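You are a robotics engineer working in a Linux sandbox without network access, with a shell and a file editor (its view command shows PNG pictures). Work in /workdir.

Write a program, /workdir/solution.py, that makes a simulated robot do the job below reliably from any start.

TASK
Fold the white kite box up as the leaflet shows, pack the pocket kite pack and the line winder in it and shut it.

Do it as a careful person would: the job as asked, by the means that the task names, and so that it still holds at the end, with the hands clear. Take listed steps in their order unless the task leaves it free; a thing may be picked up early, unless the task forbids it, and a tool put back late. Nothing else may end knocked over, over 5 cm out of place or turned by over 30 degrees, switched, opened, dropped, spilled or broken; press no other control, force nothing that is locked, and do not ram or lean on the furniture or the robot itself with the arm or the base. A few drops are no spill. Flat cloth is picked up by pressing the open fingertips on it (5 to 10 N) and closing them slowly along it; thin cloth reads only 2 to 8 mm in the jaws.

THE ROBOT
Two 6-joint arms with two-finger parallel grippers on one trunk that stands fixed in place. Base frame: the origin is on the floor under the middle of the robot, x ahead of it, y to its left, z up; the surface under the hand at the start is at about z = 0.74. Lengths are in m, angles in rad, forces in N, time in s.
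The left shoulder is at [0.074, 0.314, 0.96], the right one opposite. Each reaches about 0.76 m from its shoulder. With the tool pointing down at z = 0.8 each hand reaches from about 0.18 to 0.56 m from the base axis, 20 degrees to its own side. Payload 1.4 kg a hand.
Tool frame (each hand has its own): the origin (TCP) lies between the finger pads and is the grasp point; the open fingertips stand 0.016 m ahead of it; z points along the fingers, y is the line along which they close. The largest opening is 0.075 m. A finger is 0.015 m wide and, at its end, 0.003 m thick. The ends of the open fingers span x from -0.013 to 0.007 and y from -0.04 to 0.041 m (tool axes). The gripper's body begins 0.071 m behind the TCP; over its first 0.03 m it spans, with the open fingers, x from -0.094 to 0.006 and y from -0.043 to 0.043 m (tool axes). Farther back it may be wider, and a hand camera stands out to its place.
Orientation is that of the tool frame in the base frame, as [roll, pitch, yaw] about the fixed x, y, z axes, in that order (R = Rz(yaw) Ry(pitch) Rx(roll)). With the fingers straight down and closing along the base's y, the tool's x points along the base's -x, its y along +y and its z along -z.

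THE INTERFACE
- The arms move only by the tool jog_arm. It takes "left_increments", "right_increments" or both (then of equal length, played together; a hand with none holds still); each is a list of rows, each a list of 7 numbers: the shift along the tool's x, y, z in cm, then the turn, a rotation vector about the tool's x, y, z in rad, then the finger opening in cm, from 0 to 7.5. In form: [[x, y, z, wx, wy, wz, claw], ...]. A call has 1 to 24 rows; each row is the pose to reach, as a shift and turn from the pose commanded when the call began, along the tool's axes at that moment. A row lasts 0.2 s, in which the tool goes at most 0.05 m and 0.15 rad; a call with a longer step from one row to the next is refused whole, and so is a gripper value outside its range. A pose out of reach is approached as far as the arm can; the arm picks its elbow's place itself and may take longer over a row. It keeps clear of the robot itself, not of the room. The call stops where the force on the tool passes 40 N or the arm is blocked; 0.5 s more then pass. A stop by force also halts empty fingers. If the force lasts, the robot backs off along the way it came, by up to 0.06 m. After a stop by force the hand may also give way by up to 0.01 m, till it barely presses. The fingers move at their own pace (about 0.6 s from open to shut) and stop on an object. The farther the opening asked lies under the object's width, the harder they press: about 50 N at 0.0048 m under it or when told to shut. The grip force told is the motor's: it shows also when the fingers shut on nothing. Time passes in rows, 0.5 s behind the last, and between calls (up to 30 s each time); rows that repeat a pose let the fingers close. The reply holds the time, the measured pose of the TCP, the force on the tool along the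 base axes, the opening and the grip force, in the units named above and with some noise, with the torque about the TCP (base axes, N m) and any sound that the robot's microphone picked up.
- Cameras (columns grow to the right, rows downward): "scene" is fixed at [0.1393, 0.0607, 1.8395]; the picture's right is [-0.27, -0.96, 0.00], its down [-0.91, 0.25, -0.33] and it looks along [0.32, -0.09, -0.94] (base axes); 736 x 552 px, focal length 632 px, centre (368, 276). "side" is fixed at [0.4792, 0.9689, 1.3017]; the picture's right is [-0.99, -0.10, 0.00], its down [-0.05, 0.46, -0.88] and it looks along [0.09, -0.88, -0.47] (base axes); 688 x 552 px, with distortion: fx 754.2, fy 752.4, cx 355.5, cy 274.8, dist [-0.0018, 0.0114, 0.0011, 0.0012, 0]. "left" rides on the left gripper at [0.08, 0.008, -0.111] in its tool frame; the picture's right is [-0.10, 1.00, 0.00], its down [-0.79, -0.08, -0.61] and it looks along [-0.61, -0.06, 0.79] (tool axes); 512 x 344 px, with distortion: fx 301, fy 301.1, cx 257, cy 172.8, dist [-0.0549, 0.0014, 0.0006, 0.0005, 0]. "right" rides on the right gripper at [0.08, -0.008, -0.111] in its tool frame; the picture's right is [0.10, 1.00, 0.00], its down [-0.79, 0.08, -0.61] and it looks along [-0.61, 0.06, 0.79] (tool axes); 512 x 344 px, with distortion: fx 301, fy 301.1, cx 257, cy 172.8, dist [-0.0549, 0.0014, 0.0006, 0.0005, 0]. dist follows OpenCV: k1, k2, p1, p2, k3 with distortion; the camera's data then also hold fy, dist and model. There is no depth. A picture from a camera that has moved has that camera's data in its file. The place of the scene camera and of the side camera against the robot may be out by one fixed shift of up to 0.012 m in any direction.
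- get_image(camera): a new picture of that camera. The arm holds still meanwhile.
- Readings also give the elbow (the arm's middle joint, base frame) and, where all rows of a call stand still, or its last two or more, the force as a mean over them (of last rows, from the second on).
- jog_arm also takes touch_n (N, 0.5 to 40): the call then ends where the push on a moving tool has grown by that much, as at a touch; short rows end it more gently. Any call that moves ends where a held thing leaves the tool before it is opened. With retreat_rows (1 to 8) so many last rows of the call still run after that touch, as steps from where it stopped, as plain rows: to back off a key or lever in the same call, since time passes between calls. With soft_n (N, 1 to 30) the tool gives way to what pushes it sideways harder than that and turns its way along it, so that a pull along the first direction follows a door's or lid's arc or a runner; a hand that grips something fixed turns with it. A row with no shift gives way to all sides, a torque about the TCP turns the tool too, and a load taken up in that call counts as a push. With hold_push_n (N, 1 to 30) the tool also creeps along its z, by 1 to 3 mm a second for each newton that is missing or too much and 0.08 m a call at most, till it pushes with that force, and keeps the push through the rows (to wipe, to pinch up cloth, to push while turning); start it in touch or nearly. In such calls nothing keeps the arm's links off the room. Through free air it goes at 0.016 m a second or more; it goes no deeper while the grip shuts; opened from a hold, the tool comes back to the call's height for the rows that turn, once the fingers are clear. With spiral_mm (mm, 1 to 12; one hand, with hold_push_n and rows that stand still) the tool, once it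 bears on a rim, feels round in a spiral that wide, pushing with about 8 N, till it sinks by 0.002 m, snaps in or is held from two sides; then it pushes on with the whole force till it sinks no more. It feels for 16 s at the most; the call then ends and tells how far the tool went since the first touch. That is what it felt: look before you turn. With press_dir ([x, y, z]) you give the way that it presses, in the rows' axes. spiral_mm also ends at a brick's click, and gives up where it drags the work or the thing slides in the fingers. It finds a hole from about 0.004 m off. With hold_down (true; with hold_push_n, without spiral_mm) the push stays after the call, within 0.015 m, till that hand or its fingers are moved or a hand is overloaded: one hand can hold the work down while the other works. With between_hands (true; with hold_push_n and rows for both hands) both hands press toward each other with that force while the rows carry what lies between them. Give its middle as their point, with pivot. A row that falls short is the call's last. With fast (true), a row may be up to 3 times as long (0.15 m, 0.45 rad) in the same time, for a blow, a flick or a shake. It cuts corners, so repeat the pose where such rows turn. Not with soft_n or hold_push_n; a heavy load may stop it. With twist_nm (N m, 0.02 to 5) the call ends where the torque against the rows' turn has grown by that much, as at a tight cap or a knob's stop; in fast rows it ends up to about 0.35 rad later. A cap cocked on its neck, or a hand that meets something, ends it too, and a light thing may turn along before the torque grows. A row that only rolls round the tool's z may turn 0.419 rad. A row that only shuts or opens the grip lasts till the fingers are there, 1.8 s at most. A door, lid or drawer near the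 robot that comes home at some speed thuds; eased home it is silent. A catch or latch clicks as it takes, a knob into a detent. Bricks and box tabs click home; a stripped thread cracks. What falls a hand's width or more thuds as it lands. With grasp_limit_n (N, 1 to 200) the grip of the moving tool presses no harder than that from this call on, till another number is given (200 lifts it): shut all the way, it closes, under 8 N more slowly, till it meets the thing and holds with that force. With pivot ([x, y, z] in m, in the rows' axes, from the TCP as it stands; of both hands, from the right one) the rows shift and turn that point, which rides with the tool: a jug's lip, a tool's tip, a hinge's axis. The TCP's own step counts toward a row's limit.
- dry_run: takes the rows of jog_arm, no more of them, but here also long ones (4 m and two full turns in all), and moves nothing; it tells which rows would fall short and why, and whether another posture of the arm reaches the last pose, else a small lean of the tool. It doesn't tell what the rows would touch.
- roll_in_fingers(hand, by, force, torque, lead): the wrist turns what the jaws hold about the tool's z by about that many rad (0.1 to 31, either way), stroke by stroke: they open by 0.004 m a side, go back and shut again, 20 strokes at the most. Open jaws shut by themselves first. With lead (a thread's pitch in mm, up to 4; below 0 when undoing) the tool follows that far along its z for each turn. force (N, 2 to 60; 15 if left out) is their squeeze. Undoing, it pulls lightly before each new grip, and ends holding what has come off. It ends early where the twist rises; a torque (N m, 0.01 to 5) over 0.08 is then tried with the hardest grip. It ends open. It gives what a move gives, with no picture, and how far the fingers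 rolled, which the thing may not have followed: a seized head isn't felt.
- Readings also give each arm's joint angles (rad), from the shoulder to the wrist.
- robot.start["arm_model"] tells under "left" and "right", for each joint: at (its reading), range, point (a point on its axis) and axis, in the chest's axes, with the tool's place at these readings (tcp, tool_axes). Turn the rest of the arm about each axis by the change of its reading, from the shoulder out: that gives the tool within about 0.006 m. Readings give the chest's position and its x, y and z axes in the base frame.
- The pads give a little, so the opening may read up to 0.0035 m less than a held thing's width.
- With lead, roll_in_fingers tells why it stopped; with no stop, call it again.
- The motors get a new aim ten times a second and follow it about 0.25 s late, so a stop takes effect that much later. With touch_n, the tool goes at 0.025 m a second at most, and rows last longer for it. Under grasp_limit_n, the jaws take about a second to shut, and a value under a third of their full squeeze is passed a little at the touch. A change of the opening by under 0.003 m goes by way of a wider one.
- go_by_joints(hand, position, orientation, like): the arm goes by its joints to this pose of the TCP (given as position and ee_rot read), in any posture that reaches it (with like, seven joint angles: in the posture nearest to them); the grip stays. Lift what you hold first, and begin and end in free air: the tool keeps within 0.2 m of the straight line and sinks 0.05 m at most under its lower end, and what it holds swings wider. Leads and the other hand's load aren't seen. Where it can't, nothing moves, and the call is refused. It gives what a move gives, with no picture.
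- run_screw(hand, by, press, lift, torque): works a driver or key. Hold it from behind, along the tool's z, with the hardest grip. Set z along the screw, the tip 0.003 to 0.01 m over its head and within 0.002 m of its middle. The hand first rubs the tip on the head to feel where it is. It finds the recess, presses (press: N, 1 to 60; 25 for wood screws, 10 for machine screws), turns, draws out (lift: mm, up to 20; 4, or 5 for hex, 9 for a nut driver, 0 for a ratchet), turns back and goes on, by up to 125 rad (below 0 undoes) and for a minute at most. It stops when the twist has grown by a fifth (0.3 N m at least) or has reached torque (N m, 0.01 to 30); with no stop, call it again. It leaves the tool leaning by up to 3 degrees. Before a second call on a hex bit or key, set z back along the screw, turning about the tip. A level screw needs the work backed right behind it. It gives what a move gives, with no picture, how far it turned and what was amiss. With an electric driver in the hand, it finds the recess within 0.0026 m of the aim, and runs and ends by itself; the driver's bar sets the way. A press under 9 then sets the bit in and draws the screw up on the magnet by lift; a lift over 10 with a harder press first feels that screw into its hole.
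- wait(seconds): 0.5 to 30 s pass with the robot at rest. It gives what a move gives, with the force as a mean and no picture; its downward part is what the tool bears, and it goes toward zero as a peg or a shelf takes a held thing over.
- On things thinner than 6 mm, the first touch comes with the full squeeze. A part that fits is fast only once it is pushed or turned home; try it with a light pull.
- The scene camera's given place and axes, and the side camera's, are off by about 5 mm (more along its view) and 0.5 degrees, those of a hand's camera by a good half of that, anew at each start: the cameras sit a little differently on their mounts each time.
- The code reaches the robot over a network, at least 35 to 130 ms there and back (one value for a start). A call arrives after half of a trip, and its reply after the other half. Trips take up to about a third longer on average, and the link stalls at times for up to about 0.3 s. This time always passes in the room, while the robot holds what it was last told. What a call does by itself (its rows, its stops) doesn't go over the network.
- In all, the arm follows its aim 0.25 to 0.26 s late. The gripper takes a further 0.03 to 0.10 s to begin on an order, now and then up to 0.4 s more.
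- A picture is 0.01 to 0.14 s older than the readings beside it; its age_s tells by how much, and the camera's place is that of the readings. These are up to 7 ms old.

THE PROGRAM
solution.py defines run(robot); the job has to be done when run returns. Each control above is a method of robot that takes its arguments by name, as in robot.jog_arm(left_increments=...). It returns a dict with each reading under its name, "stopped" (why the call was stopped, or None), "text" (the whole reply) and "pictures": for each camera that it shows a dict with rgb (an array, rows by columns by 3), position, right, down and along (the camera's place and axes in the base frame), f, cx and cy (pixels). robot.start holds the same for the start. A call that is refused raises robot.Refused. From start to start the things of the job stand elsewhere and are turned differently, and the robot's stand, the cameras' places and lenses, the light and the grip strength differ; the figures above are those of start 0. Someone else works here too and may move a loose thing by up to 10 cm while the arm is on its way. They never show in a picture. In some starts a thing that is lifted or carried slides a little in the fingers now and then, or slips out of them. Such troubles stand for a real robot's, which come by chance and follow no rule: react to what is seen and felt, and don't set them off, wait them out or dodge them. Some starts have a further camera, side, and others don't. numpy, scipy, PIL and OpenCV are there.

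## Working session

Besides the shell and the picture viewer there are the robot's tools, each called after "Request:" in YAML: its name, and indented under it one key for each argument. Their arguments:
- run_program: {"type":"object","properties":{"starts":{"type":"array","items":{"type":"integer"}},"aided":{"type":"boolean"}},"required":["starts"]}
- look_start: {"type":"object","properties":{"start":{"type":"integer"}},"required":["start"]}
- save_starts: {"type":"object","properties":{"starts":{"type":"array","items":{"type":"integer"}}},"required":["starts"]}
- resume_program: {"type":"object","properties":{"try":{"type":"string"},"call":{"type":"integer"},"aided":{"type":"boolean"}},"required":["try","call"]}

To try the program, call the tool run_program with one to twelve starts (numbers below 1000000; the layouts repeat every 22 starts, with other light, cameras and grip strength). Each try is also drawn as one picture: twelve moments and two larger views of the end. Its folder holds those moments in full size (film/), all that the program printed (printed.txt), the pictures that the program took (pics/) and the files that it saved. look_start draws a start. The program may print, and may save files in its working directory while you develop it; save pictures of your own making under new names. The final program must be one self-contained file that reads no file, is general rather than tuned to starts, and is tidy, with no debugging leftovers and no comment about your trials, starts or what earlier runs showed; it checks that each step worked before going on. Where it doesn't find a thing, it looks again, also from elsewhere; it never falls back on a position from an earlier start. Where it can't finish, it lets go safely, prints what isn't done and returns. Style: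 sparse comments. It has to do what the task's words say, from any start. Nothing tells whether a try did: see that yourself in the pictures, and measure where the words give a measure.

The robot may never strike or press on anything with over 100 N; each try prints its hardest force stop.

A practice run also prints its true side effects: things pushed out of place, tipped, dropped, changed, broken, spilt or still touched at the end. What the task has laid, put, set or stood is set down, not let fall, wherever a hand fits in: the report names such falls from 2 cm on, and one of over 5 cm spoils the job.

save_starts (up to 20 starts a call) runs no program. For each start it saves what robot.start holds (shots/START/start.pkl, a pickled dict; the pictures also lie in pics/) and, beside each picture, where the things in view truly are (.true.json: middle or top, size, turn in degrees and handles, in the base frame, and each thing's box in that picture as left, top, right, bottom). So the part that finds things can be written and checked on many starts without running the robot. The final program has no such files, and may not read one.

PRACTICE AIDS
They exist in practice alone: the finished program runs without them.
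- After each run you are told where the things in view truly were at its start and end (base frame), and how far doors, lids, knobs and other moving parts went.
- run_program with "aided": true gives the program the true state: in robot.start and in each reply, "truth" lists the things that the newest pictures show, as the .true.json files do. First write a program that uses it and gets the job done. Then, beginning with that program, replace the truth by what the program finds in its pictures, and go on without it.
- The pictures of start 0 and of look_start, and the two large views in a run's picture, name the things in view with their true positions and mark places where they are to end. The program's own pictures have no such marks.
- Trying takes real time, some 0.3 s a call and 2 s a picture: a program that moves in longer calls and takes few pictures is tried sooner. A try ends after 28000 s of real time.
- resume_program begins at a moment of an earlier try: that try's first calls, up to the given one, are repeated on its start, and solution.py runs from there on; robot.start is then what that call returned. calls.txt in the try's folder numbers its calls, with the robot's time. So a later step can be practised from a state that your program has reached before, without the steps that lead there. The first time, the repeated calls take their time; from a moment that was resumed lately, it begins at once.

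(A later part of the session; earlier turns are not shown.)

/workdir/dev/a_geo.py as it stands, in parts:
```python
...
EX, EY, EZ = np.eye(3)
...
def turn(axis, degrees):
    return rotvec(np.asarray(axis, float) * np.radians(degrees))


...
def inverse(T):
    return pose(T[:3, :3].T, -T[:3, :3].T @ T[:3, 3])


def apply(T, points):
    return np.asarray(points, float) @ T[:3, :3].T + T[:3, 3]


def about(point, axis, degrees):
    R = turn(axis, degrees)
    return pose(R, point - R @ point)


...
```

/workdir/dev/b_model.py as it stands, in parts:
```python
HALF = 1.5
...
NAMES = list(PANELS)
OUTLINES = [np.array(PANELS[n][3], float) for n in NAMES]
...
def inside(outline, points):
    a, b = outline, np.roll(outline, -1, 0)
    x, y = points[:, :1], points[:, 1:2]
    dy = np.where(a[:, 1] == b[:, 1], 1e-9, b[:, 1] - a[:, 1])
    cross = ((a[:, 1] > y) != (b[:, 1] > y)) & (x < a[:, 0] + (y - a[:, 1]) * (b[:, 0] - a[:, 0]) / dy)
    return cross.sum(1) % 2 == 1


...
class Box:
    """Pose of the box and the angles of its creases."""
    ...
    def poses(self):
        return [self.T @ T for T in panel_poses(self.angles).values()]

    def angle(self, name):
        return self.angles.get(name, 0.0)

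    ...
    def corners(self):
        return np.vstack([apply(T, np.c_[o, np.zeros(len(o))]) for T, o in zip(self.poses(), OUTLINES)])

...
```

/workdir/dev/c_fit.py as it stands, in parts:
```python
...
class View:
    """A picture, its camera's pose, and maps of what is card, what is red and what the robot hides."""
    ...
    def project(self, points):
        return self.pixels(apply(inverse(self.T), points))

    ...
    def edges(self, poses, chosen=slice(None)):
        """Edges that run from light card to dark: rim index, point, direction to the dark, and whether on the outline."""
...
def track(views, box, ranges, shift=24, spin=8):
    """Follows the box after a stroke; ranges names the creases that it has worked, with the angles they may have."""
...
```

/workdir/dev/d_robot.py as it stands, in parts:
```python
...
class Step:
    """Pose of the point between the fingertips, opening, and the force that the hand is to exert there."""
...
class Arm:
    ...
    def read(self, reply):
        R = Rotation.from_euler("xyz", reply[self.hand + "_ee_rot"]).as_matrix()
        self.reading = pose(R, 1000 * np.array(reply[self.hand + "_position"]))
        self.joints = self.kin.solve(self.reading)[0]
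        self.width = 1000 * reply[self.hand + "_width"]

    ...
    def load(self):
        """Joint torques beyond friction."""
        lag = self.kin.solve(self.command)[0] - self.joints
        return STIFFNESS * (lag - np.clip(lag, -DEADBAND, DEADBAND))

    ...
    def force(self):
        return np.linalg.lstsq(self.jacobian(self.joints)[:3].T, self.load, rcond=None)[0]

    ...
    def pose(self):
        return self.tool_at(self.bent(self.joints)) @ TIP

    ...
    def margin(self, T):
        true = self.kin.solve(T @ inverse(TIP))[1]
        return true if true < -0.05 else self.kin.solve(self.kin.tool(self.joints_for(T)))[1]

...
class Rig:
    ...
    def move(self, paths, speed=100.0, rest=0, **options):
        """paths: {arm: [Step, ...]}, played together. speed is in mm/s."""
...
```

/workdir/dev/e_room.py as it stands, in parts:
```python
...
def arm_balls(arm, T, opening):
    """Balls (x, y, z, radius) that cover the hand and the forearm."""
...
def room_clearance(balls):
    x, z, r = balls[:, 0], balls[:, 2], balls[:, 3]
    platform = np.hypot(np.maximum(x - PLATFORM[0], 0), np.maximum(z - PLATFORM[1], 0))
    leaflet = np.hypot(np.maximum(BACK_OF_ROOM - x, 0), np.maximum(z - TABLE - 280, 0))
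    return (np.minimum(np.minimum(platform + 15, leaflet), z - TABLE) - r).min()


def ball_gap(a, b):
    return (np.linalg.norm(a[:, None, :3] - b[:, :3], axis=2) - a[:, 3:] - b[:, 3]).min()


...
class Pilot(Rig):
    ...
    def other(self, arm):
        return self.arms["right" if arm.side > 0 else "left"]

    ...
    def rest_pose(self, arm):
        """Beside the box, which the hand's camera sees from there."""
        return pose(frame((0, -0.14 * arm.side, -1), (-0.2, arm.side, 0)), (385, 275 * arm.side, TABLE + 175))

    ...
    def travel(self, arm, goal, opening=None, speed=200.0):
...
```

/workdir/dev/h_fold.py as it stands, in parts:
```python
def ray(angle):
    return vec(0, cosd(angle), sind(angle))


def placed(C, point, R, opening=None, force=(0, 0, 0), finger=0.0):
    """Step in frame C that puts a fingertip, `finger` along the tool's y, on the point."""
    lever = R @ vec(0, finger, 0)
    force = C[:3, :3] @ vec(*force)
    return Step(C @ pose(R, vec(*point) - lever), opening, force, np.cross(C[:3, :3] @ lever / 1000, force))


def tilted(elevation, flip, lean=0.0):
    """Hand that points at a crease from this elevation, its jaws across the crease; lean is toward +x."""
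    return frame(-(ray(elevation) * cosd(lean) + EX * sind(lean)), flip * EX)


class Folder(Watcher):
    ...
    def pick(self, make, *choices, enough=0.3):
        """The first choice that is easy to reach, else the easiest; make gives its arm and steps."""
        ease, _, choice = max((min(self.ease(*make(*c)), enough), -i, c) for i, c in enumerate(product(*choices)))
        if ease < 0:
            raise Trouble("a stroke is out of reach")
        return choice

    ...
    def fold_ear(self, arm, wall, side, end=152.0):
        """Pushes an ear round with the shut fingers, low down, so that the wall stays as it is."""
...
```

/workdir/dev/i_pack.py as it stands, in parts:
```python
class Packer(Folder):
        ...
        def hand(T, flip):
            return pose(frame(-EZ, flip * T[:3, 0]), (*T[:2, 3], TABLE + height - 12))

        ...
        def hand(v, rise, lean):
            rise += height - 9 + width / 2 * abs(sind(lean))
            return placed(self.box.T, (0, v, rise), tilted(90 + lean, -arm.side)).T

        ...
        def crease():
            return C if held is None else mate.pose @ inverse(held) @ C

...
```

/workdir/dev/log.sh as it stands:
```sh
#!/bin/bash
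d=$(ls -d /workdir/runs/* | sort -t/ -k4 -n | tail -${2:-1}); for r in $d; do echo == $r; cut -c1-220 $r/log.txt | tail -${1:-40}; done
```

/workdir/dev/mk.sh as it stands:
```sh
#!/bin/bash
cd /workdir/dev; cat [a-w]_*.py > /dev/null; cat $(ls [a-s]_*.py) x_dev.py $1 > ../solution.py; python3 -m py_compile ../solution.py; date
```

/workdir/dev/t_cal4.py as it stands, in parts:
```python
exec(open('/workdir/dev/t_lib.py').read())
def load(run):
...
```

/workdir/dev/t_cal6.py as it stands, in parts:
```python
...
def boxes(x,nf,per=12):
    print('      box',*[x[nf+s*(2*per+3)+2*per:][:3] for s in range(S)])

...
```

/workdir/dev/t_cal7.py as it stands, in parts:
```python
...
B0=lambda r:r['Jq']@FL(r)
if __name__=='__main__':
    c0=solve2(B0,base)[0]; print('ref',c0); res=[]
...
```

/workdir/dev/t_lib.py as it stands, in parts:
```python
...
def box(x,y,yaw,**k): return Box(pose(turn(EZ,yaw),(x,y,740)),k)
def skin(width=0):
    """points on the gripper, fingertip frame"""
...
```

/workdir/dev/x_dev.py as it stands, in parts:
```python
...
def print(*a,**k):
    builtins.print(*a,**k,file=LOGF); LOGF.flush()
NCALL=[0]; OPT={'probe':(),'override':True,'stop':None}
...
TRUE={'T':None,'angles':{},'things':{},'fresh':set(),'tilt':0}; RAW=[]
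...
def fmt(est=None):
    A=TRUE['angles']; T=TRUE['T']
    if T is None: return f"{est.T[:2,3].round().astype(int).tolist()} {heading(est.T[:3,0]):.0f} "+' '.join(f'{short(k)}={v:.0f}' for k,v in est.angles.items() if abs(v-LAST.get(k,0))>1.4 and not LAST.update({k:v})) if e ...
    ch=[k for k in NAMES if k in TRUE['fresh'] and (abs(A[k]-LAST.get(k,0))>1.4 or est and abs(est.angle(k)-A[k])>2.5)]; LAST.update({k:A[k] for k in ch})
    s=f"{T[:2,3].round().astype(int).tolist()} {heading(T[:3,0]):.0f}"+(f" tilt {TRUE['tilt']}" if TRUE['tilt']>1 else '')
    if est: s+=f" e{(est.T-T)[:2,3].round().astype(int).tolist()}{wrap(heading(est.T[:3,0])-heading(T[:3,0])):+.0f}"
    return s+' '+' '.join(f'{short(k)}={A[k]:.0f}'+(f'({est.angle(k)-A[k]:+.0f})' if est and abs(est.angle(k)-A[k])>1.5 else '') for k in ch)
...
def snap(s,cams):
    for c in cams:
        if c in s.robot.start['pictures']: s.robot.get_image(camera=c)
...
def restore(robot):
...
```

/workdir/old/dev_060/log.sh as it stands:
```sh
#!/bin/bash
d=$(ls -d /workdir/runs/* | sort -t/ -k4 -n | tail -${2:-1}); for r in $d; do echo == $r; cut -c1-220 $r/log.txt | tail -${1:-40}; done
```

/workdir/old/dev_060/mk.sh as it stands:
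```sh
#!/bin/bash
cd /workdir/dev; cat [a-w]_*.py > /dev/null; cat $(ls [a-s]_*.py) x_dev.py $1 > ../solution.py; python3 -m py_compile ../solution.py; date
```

View /workdir/v/a.png

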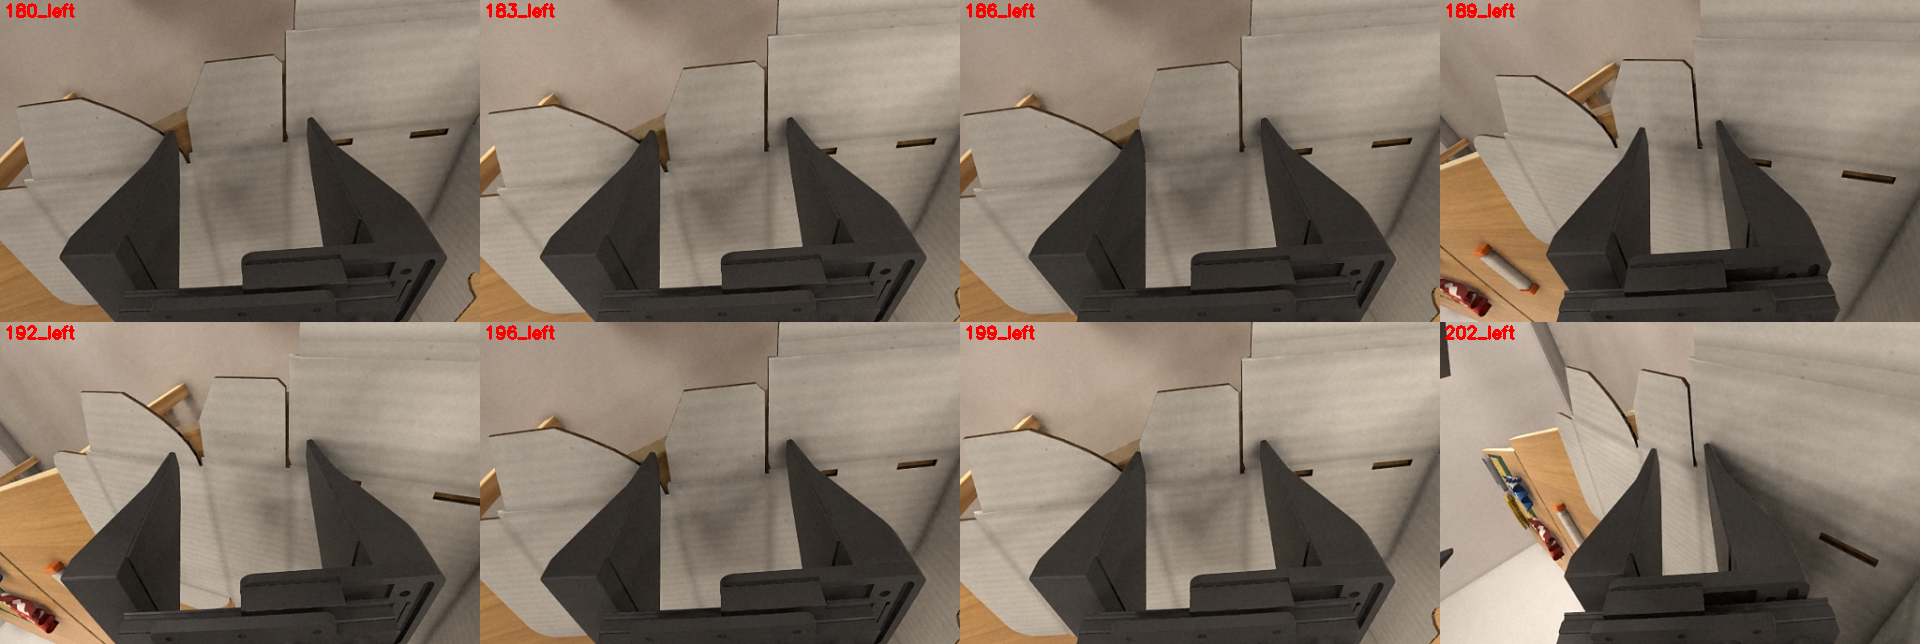

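```bash
cd /workdir
cat > dev/e1.py <<'E'
def trial(self,arm,C,length,outer,tilt,grip,press=17,inset=9,flips=(1,-1)):
    wide=min(75.,length+inset+7)
    def step(flip, angle, span, opening, back, height=0.0, inner=press, outer=0.0):
        R = tilted(90 + angle, flip, 0)
        made = placed(C, (0, -back, HALF + height + 7.5 * abs(R[2, 0])), R, opening, (0, 0, -inner), flip * span / 2)
        made.wrench += placed(C, (0, 0, 0), R, 0, (0, 0, -outer), -flip * span / 2).wrench
        return made
    flip, = self.pick(lambda flip: (arm, [step(flip, a, 60, 0, inset) for a in (0, 48)]), flips)
    def tips():
        P=inverse(C)@arm.pose; return [apply(P,(0,s*flip*arm.width/2,0))[1:]+(0,1.5) for s in (1,-1)]
    self.travel(arm, step(flip, -2.5, wide, wide, inset, 30).T, wide)
    self.move({arm: [step(flip, -2.5, wide, wide, inset, 9, 0)]})
    self.move({arm: [step(flip, tilt, wide, wide, inset, 0, 0), step(flip, tilt, wide, wide, inset, outer=outer+1)]}, 28); t0=tips()
    self.move({arm: [step(flip, tilt, length + inset - 1, 0, inset, outer=outer)]}, 25, rest=5, grasp_limit_n=grip); t1=tips(); span=arm.width; F=arm.force[2]
    self.move({arm: [step(flip, a, span - a / 12, 0, inset - a / 16) for a in np.linspace(0, 14, 3)[1:]]}); w=arm.width
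    snap(self,('scene',))
    print(NCALL[0],(outer,tilt,grip,press),'down',*t0,'shut',*t1,f'F{F:.0f} w {span:.1f}->{w:.1f}',fmt())
    self.move({arm: [step(flip, 0, wide, wide, 9, inner=10)]}, 60)
    self.move({arm: [step(flip, 0, wide, wide, 9, 30, 0)]})
def run(robot):
    job=restore(robot); d=job.box.T[:3,3]-TRUE['T'][:3,3]
    for v in ((2,-3,14),(5,-3,14),(8,-3,14,14),(5,-3,22,20),(5,-5,14),(5,-3,9),(2,-3,14)):
        trial(job,job.left, job.box.crease("back", 106), 54.5,*v)
        snap(job,('scene',)); job.box.T=pose(job.box.T[:3,:3],TRUE['T'][:3,3]+d)
E
dev/mk.sh e1.py
```

```text
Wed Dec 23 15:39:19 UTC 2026
```

Request:
resume_program:
  try: "063_start0"
  call: 143
  aided: true

```text
start 0: the program ran to its end; ended at 387 s after 63 calls; force stops 0; side effects: none; picture: runs/066_start0/film.png
truly, at the start (base frame, m): white kite box middle [0.506, 0.1, 0.741], turned 160.0 degrees; pocket kite pack middle [0.525, 0.366, 0.749], turned 16.0 degrees; white kite box inside top [0.505, 0.096, 0.743], turned 160.0 degrees; line winder middle [0.544, -0.248, 0.748], turned 11.0 degrees; white kite box tuck flap middle [0.42, -0.136, 0.741], turned to -0.0 degrees (shut 90.0, open 0.0); white kite box right front ear middle [0.428, 0.219, 0.741], turned to -0.0 degrees (shut 90.0, open 0.0); white kite box right inner wall middle [0.33, 0.165, 0.741], turned to 0.0 degrees (shut 90.0, open 0.0)
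truly, at the end (base frame, m): white kite box middle [0.435, 0.065, 0.742], turned 162.0 degrees; pocket kite pack middle [0.525, 0.366, 0.749], turned 16.0 degrees; white kite box inside top [0.434, 0.061, 0.743], turned 162.0 degrees; line winder middle [0.496, -0.374, 0.748], turned 10.0 degrees; white kite box right back ear middle [0.3, 0.019, 0.742], turned to 0.2 degrees (shut 90.0, open 0.0); white kite box right outer wall middle [0.318, 0.102, 0.742], turned to -0.0 degrees (shut 90.0, open 0.0); white kite box right wall top middle [0.286, 0.112, 0.742], turned to 0.2 degrees (shut 90.0, open 0.0); white kite box right lid wing middle [0.284, -0.067, 0.742], turned to 0.4 degrees (shut 90.0, open 0.0); white kite box back wall middle [0.409, -0.017, 0.742], turned to 0.1 degrees (shut 90.0, open 0.0); white kite box right inner wall middle [0.256, 0.122, 0.742], turned to -0.0 degrees (shut 90.0, open 0.0); white kite box right front ear middle [0.345, 0.159, 0.769], turned to -7.7 degrees (shut 90.0, open 0.0); white kite box lid middle [0.383, -0.098, 0.742], turned to -0.1 degrees (shut 90.0, open 0.0); white kite box front wall middle [0.453, 0.121, 0.771], turned to 84.5 degrees (shut 90.0, open 0.0); white kite box tuck flap middle [0.359, -0.175, 0.742], turned to 0.1 degrees (shut 90.0, open 0.0); white kite box left back ear middle [0.519, -0.051, 0.742], turned to 0.5 degrees (shut 90.0, open 0.0); white kite box left lid wing middle [0.482, -0.13, 0.742], turned to 0.2 degrees (shut 90.0, open 0.0)
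truly, parts that move: white kite box tuck flap turns from 90 (shut) to 0 (open) degrees: -0 at the start, -0.2 to 0.1 on the way, 0.1 at the end; white kite box right front ear turns from 90 (shut) to 0 (open) degrees: -0 at the start, -7.7 to -0 on the way, -7.7 at the end; white kite box right inner wall turns from 90 (shut) to 0 (open) degrees: 0 at the start, 0 to 0 on the way, -0 at the end; white kite box front wall turns from 90 (shut) to 0 (open) degrees: 85.2 at the start, 84.5 to 85.2 on the way, 84.5 at the end; white kite box right outer wall turns from 90 (shut) to 0 (open) degrees: 0.3 at the start, -0.1 to 0.3 on the way, -0 at the end; white kite box right wall top turns from 90 (shut) to 0 (open) degrees: -0.1 at the start, -0.1 to 0.2 on the way, 0.2 at the end; white kite box left lid wing turns from 90 (shut) to 0 (open) degrees: 0.3 at the start, 0.2 to 0.3 on the way, 0.2 at the end; white kite box lid turns from 90 (shut) to 0 (open) degrees: 0 at the start, -0.2 to 0.4 on the way, -0.1 at the end
```

```bash
cd /workdir; dev/log.sh 30 1
```

```text
== /workdir/runs/066_start0
restored 063_start0 2 0.5
149 (2, -3, 14, 17) down [-9.9  4. ] [60.3  1.3] shut [-8.1  3. ] [56.5  0.4] F-16 w 64.7->43.5 [442, 84] 160 front=85 fe+=-8
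158 (5, -3, 14, 17) down [-7.9  4.1] [61.9  1.1] shut [-6.7  3.1] [56.   0.4] F-19 w 62.7->43.1 [441, 80] 161 
167 (8, -3, 14, 14) down [-9.1  4. ] [61.4  1.1] shut [-7.2  3.2] [57.   0.4] F-18 w 64.3->51.7 [440, 77] 161 
176 (5, -3, 22, 20) down [-8.9  3.8] [61.   1.1] shut [-8.   2.5] [56.3 -0.2] F-21 w 64.3->36.5 [439, 74] 161 
185 (5, -5, 14, 17) down [-8.8  5.1] [60.5  0.8] shut [-4.3  3. ] [60.   0.4] F-18 w 64.3->31.1 [437, 70] 162 
194 (5, -3, 9, 17) down [-9.4  3.9] [61.1  1.1] shut [-8.8  3. ] [57.8  0.3] F-19 w 66.6->48.7 [436, 68] 162 
203 (2, -3, 14, 17) down [-7.8  3.6] [62.3  0.8] shut [-6.7  2.8] [59.   0.2] F-15 w 65.7->44.2 [435, 65] 162 
```

```bash
cd /workdir && python3 - <<'E'
s=open('dev/e1.py').read()
s=s[:s.index("def run(robot)")]+'''def run(robot):
    job=restore(robot); d=job.box.T[:3,3]-TRUE['T'][:3,3]
    for yaw,along,v in ((-5.6,101,(4,-3,14)),(-9,98,(4,-3,14)),(-5.6,101,(4,-3,22,20)),(-27,101,(4,-3,14)),(-5.6,101,(4,-3,9))):
        C=job.box.crease("back", along)@pose(turn(EZ,yaw))
        trial(job,job.left, C, 55.5 if yaw>-20 else 58,*v)
        snap(job,('scene',)); job.box.T=pose(job.box.T[:3,:3],TRUE['T'][:3,3]+d)
'''
s=s.replace("    self.move({arm: [step(flip, a, span - a / 12, 0, inset - a / 16) for a in np.linspace(0, 14, 3)[1:]]}); w=arm.width\n    snap(self,('scene',))",
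"    snap(self,('left',)); self.move({arm: [step(flip, 3, span, 0, inset)]}); snap(self,('scene','left')); print('   ',fmt(),TRUE['angles']['back'],arm.width)\n    self.move({arm: [step(flip, a, span - a / 12, 0, inset - a / 16) for a in np.linspace(0, 14, 3)[1:]]}); w=arm.width\n    snap(self,('scene',))")
open('dev/e1.py','w').write(s)
E
dev/mk.sh e1.py
```

```text
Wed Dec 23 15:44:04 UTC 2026
```

Request:
resume_program:
  try: "063_start0"
  call: 143
  aided: true

```text
start 0: the program ran to its end; ended at 367 s after 65 calls; force stops 0; side effects: none; picture: runs/067_start0/film.png
truly, at the start (base frame, m): white kite box middle [0.506, 0.1, 0.741], turned 160.0 degrees; pocket kite pack middle [0.525, 0.366, 0.749], turned 16.0 degrees; white kite box inside top [0.505, 0.096, 0.743], turned 160.0 degrees; line winder middle [0.544, -0.248, 0.748], turned 11.0 degrees; white kite box tuck flap middle [0.42, -0.136, 0.741], turned to -0.0 degrees (shut 90.0, open 0.0); white kite box right front ear middle [0.428, 0.219, 0.741], turned to -0.0 degrees (shut 90.0, open 0.0); white kite box right inner wall middle [0.33, 0.165, 0.741], turned to 0.0 degrees (shut 90.0, open 0.0)
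truly, at the end (base frame, m): white kite box middle [0.441, 0.078, 0.742], turned 159.0 degrees; pocket kite pack middle [0.525, 0.366, 0.749], turned 16.0 degrees; white kite box inside top [0.44, 0.074, 0.743], turned 159.0 degrees; line winder middle [0.496, -0.374, 0.748], turned 10.0 degrees; white kite box right back ear middle [0.304, 0.039, 0.745], turned to 7.3 degrees (shut 90.0, open 0.0); white kite box right lid wing middle [0.284, -0.046, 0.742], turned to 0.8 degrees (shut 90.0, open 0.0); white kite box right outer wall middle [0.326, 0.121, 0.742], turned to 0.0 degrees (shut 90.0, open 0.0); white kite box right wall top middle [0.296, 0.133, 0.742], turned to 0.1 degrees (shut 90.0, open 0.0); white kite box back wall middle [0.411, -0.002, 0.742], turned to 0.4 degrees (shut 90.0, open 0.0); white kite box right inner wall middle [0.265, 0.144, 0.742], turned to -0.0 degrees (shut 90.0, open 0.0); white kite box lid middle [0.382, -0.081, 0.742], turned to -0.6 degrees (shut 90.0, open 0.0); white kite box right front ear middle [0.356, 0.177, 0.769], turned to -7.7 degrees (shut 90.0, open 0.0); white kite box front wall middle [0.462, 0.134, 0.771], turned to 84.5 degrees (shut 90.0, open 0.0); white kite box tuck flap middle [0.353, -0.157, 0.742], turned to 0.0 degrees (shut 90.0, open 0.0); white kite box left back ear middle [0.519, -0.041, 0.742], turned to 0.5 degrees (shut 90.0, open 0.0); white kite box left lid wing middle [0.479, -0.118, 0.742], turned to 0.2 degrees (shut 90.0, open 0.0)
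truly, parts that move: white kite box tuck flap turns from 90 (shut) to 0 (open) degrees: -0 at the start, -0.1 to -0 on the way, 0 at the end; white kite box right front ear turns from 90 (shut) to 0 (open) degrees: -0 at the start, -7.7 to -0 on the way, -7.7 at the end; white kite box right inner wall turns from 90 (shut) to 0 (open) degrees: 0 at the start, 0 to 0 on the way, -0 at the end; white kite box front wall turns from 90 (shut) to 0 (open) degrees: 85.2 at the start, 84.5 to 85.2 on the way, 84.5 at the end; white kite box right outer wall turns from 90 (shut) to 0 (open) degrees: 0.3 at the start, 0 to 0.3 on the way, 0 at the end; white kite box right wall top turns from 90 (shut) to 0 (open) degrees: -0.1 at the start, -0.1 to 0.1 on the way, 0.1 at the end; white kite box left lid wing turns from 90 (shut) to 0 (open) degrees: 0.3 at the start, 0.2 to 0.3 on the way, 0.2 at the end; white kite box lid turns from 90 (shut) to 0 (open) degrees: 0 at the start, -0.7 to 0.3 on the way, -0.6 at the end
```

```bash
cd /workdir; dev/log.sh 30 1
```

```text
== /workdir/runs/067_start0
restored 063_start0 2 0.5
    [442, 83] 160 front=85 back=5 fe+=-8 be+=4 4.9 64.0
153 (4, -3, 14, 17) down [-9.1  4. ] [62.3  1.2] shut [-6.8  3. ] [57.4  0.5] F-18 w 64.3->63.6 [442, 83] 160 back=14 be+=12
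    [441, 82] 160 back=3 be+=8 3.2 62.6
166 (4, -3, 14, 17) down [-8.  4.] [63.   1.3] shut [-6.5  3. ] [57.4  0.5] F-20 w 64.0->49.1 [441, 82] 160 back=0 be+=0
    [441, 79] 160 back=6 be+=5 5.8 53.1
179 (4, -3, 22, 20) down [-8.4  4. ] [62.3  1.5] shut [-6.  3.] [57.1  0.6] F-22 w 63.1->51.9 [441, 79] 160 back=14 be+=10
    [441, 80] 160 back=4 4.2 62.9
192 (4, -3, 14, 17) down [-9.8  3. ] [62.  -2.4] shut [-8.7  3.2] [54.2 -1.7] F-20 w 63.1->55.4 [443, 81] 160 back=7 be+=24
    [441, 78] 160 be+=9 5.5 63.0
205 (4, -3, 9, 17) down [-9.2  3.9] [61.5  1.3] shut [-6.7  3.3] [56.3  0.8] F-19 w 63.1->62.6 [441, 78] 160 back=12 be+=21
```

```bash
cd /workdir
cat > dev/t_look.py <<'E'
exec(open('/workdir/dev/t_lib.py').read())
def looks(run):
    f=open(f'/workdir/runs/{run}/looks.pkl','rb')
    while True:
        try: yield pickle.load(f)
        except EOFError: return
def mkviews(raws):
    out=[]
    for d,T,free in raws:
        d=dict(d); d['rgb']=cv2.imdecode(d['rgb'],1); v=View(d); v.T=T; v.free=cv2.imdecode(free,0).astype('f4'); v.rgb=d['rgb']; out.append(v)
    return out
def draw(views,boxes,out='/workdir/v/a.png',size=560):
    tiles=[]
    for v in views:
        P=v.project(boxes[0].corners()); c=(P.min(0)+P.max(0))/2; r=min(np.ptp(P,axis=0).max()/2+8,260); c=np.clip(c,0,v.rgb.shape[1::-1]); s=size/2/r
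        im=cv2.warpAffine(v.rgb[...,::-1],np.array([[s,0,size/2-s*c[0]],[0,s,size/2-s*c[1]]]),(size,size),flags=cv2.INTER_CUBIC).copy()
        for b,col in zip(boxes,((0,0,255),(0,160,0))):
            for p in (v.project(v.edges(b.poses())[1])-c)*s+size/2: cv2.circle(im,tuple(np.round(p).astype(int)),1,col,-1)
        tiles.append(im)
    cv2.imwrite(out,np.hstack(tiles))
def short(n): return n if isinstance(n,str) else ''.join(w[0] for w in n[0].split())+'+-'[n[1]<0]
if __name__=='__main__' and len(sys.argv)>2:
    for call,raws,prior,ranges,tr in looks(sys.argv[1]):
        if call==int(sys.argv[2]):
            views=mkviews(raws); b,q=track(views,Box(*prior),ranges)
            print(q,{short(k):(round(b.angle(k)),tr['angles'].get(k) if k in tr['fresh'] else None) for k in NAMES[1:] if abs(b.angle(k))>1})
            draw(views,[b],size=640)
E
python3 dev/t_look.py 063_start16 260
```

```text
0.8172804532577904 {'front': (79, None), 'back': (72, None), 'fe+': (90, 88.7), 'be+': (-7, -6.8), 'fe-': (-7, -7.1)}
```

View /workdir/v/a.png

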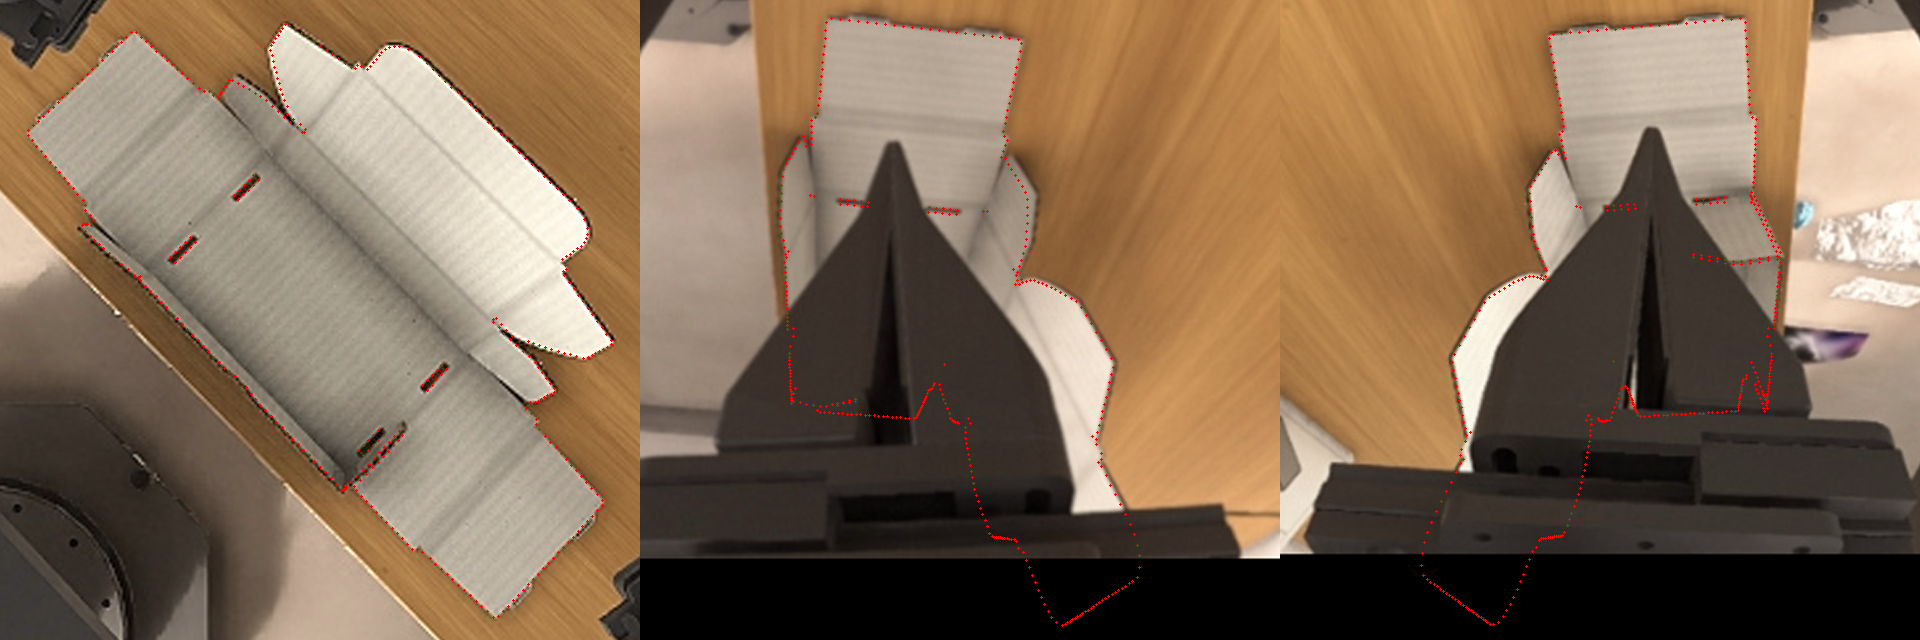

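```bash
cd /workdir && cat > dev/t_geo.py <<'E'
exec(open('/workdir/dev/t_lib.py').read())
def short(n): return n if isinstance(n,str) else ''.join(w[0] for w in n[0].split())+'+-'[n[1]<0]
def gaps(b,T,w,skip=()):
    pts=skin(w); P=apply(T,pts); out=[(P[:,2].min()-740,'table',pts[P[:,2].argmin()])]
    for n,Tp,o in zip(NAMES,b.poses(),OUTLINES):
        if n in skip: continue
        p=apply(inverse(Tp),P); e=np.roll(o,-1,0)-o; d=p[:,None,:2]-o; d-=e*np.clip((d*e).sum(2)/(e*e).sum(1),0,1)[...,None]
        D=np.sqrt(np.where(inside(o,p),0,(d*d).sum(2).min(1))+p[:,2]**2)-HALF; out.append((D.min(),short(n),pts[D.argmin()]))
    return sorted(out,key=lambda r:r[0])
class Rob:
    start=st
    def wait(s,**k): return None
class Dry(Job):
    def __init__(s,b):
        super().__init__(Rob()); s.box=b; s.rec=[]
        for a in s.arms.values(): a.aim=Step(s.rest_pose(a),0)
    def note(s,r): pass
    def probe(s,t): pass
    def travel(s,arm,T,opening=None,speed=0): s.move({arm:[Step(T,opening)]})
    def move(s,paths,*a,**k):
        for i in range(max(map(len,paths.values()))):
            for arm,p in paths.items():
                t=p[min(i,len(p)-1)]; arm.aim=Step(t.T,arm.aim.opening if t.opening is None else t.opening); arm.width=max(arm.aim.opening,3); s.rec.append((arm,arm.aim,s.other(arm).aim))
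        return True
    def report(s,skip=(),near=12,only=None):
        for i,(arm,t,o) in enumerate(s.rec):
            if only is not None and i not in only: continue
            g=gaps(s.box,t.T,t.opening,skip); bg=ball_gap(arm_balls(arm,t.T,t.opening),arm_balls(s.other(arm),o.T,o.opening))
            print(i,arm.hand[0],apply(inverse(s.box.T),t.T[:3,3]).round(),f'm{arm.margin(t.T):.2f}',f'mate{bg:.0f}' if bg<70 else '',*[f'{n}:{d:.0f}@{p.round().astype(int).tolist()}' for d,n,p in g if d<near])
def mk(x,y,yaw,front=0,back=0,ears=(0,0,0,0),**k):
    b=box(x,y,yaw,front=front,back=back,**k); b.angles.update(dict(zip([('front ear',1),('back ear',1),('front ear',-1),('back ear',-1)],ears))); return b
E
cat > /tmp/a.py <<'E'
exec(open('/workdir/dev/t_geo.py').read())
for back in (83,76):
    j=Dry(mk(396,1,-90,80,back,(89,0,-7,-7))); j.fold_ear(j.right,'back',1); j.box.angles['back ear',1]=-7; print(back); j.report(only=range(12),skip=(),near=14)
E
python3 /tmp/a.py
```

```text
83
0 r [169.  90.  62.] m0.23 
1 r [132.  78.  16.] m0.48  be+:4@[8, -4, -7] table:12@[-7, -3, 0]
2 r [127.  61.  16.] m0.65  be+:-1@[-2, 0, 0] o+:11@[-2, -3, 0] table:12@[-7, -3, 0]
3 r [126.  50.  16.] m0.82  be+:-1@[-12, 4, -7] o+:9@[-7, -3, 0] table:12@[-7, -3, 0] w+:14@[7, 45, -86]
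4 r [123.  41.  16.] m0.83  be+:2@[-21, 6, -21] o+:9@[-7, -3, 0] table:12@[-7, -3, 0]
5 r [116.  33.  16.] m0.84  be+:7@[-30, 8, -35] o+:9@[-7, -3, 0] table:12@[-7, -3, 0]
6 r [108.  26.  16.] m0.86  o+:9@[-7, -3, 0] be+:10@[-35, 11, -42] table:12@[-7, -3, 0]
7 r [98. 22. 16.] m0.90  o+:9@[-7, -3, 0] table:12@[-7, -3, 0] base:13@[-2, -3, 0]
8 r [87. 22. 16.] m0.84  o+:9@[-7, -3, 0] base:9@[-7, -3, 0] table:12@[-7, -3, 0]
9 r [77. 24. 16.] m0.68  base:9@[-7, -3, 0] fe+:11@[9, -11, -42] table:12@[-7, -3, 0] o+:13@[-12, -4, -7]
10 r [68. 30. 16.] m0.54  fe+:6@[9, -17, -56] base:9@[-7, -3, 0] table:12@[-7, -3, 0]
11 r [60. 38. 16.] m0.42  fe+:7@[9, -20, -63] base:9@[-7, -3, 0] w+:12@[-33, 45, -86] table:12@[-7, -3, 0] back:13@[-7, 3, 0]
76
0 r [169.  92.  62.] m0.22 
1 r [132.  80.  16.] m0.47  be+:2@[8, -5, -14] table:12@[-7, -3, 0]
2 r [127.  63.  16.] m0.64  be+:-1@[-2, 0, 0] table:12@[-7, -3, 0] o+:12@[-2, -3, 0] w+:13@[7, 45, -86]
3 r [126.  52.  16.] m0.81  be+:-1@[-16, 0, -14] o+:9@[-7, -3, 0] table:12@[-7, -3, 0]
4 r [123.  43.  16.] m0.83  be+:2@[-25, 7, -28] o+:9@[-7, -3, 0] table:12@[-7, -3, 0]
5 r [116.  34.  16.] m0.84  be+:9@[-30, 8, -35] o+:9@[-7, -3, 0] table:12@[-7, -3, 0]
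6 r [108.  28.  16.] m0.86  o+:9@[-7, -3, 0] table:12@[-7, -3, 0] be+:13@[-35, 11, -42]
7 r [98. 24. 16.] m0.90  o+:9@[-7, -3, 0] table:12@[-7, -3, 0] base:13@[-2, -3, 0]
8 r [87. 24. 16.] m0.84  o+:9@[-7, -3, 0] base:9@[-7, -3, 0] table:12@[-7, -3, 0]
9 r [77. 26. 16.] m0.68  base:9@[-7, -3, 0] table:12@[-7, -3, 0] o+:13@[-12, -4, -7] fe+:13@[9, -11, -42]
10 r [68. 32. 16.] m0.54  fe+:7@[9, -17, -56] base:9@[-7, -3, 0] table:12@[-7, -3, 0]
11 r [60. 40. 16.] m0.42  fe+:8@[9, -20, -63] base:9@[-7, -3, 0] table:12@[-7, -3, 0] back:13@[-7, 3, 0]
```

```bash
cd /workdir && cat > /tmp/a.py <<'E'
exec(open('/workdir/dev/t_geo.py').read())
res=[]
for along,lean,flip in product((55,30,0,-30),(-35,-20,0,20,35),(1,-1)):
    m=9;Ts=[]
    for x,y,yaw in ((425,85,160),(445,100,164),(415,70,156)):
        b=mk(x,y,yaw,88,0,(-15,0,-15,0)); C=b.crease('front',along); H=b.crease('back')
        for tip in (0,25,55):
            T=placed(about(H[:3,3],H[:3,0],-tip)@C,34*ray(88-tip/8),tilted(88-tip/8,flip,lean)).T; m=min(m,L.margin(T)); Ts.append(T)
    if m>0.1: res.append((along,lean,flip,m,Ts[2]))
b=mk(425,85,160,88,0)
print([(r[:3],round(r[3],2)) for r in res])
out=[]
for al,el,ln,fl in product((-60,-30,0,30,60),(45,55,65),(-30,0,30),(1,-1)):
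    T=placed(b.crease('back',al),(0,14,4.5),tilted(el,fl,ln)).T; m=R.margin(T); g=gaps(b,T,0,('back',))[0][0]
    if m<.25 or room_clearance(arm_balls(R,T,0)[12:])<15: continue
    for r in res: out.append((round(min(ball_gap(arm_balls(R,T,0),arm_balls(L,r[4],0)),110)),round(min(m,r[3]),2),(al,el,ln,fl),r[:3]))
for o in sorted(out,key=lambda o:-min(o[0]/90,o[1]/.35))[:14]: print(o)
E
python3 /tmp/a.py
```

```text
[((55, -35, -1), np.float64(0.59)), ((55, -20, -1), np.float64(0.45)), ((30, -35, -1), np.float64(0.59)), ((30, -20, -1), np.float64(0.43)), ((0, -35, -1), np.float64(0.6)), ((0, -20, -1), np.float64(0.38)), ((-30, -35, -1), np.float64(0.61)), ((-30, -20, -1), np.float64(0.31))]
(46, np.float64(0.59), (-60, 45, 0, 1), (55, -35, -1))
(46, np.float64(0.59), (-60, 45, 30, 1), (55, -35, -1))
(41, np.float64(0.59), (-60, 45, 0, 1), (30, -35, -1))
(41, np.float64(0.31), (60, 45, 30, 1), (-30, -20, -1))
(40, np.float64(0.45), (-60, 45, 0, 1), (55, -20, -1))
(40, np.float64(0.59), (-30, 45, 0, 1), (55, -35, -1))
(38, np.float64(0.43), (-60, 45, 0, 1), (30, -20, -1))
(38, np.float64(0.45), (-30, 45, 0, 1), (55, -20, -1))
(38, np.float64(0.61), (-30, 45, 0, 1), (-30, -35, -1))
(38, np.float64(0.6), (0, 45, 0, 1), (0, -35, -1))
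(38, np.float64(0.59), (30, 45, 0, 1), (30, -35, -1))
(37, np.float64(0.6), (-60, 45, 0, 1), (0, -35, -1))
(37, np.float64(0.59), (-30, 45, 0, 1), (30, -35, -1))
(37, np.float64(0.59), (0, 45, 0, 1), (55, -35, -1))
```

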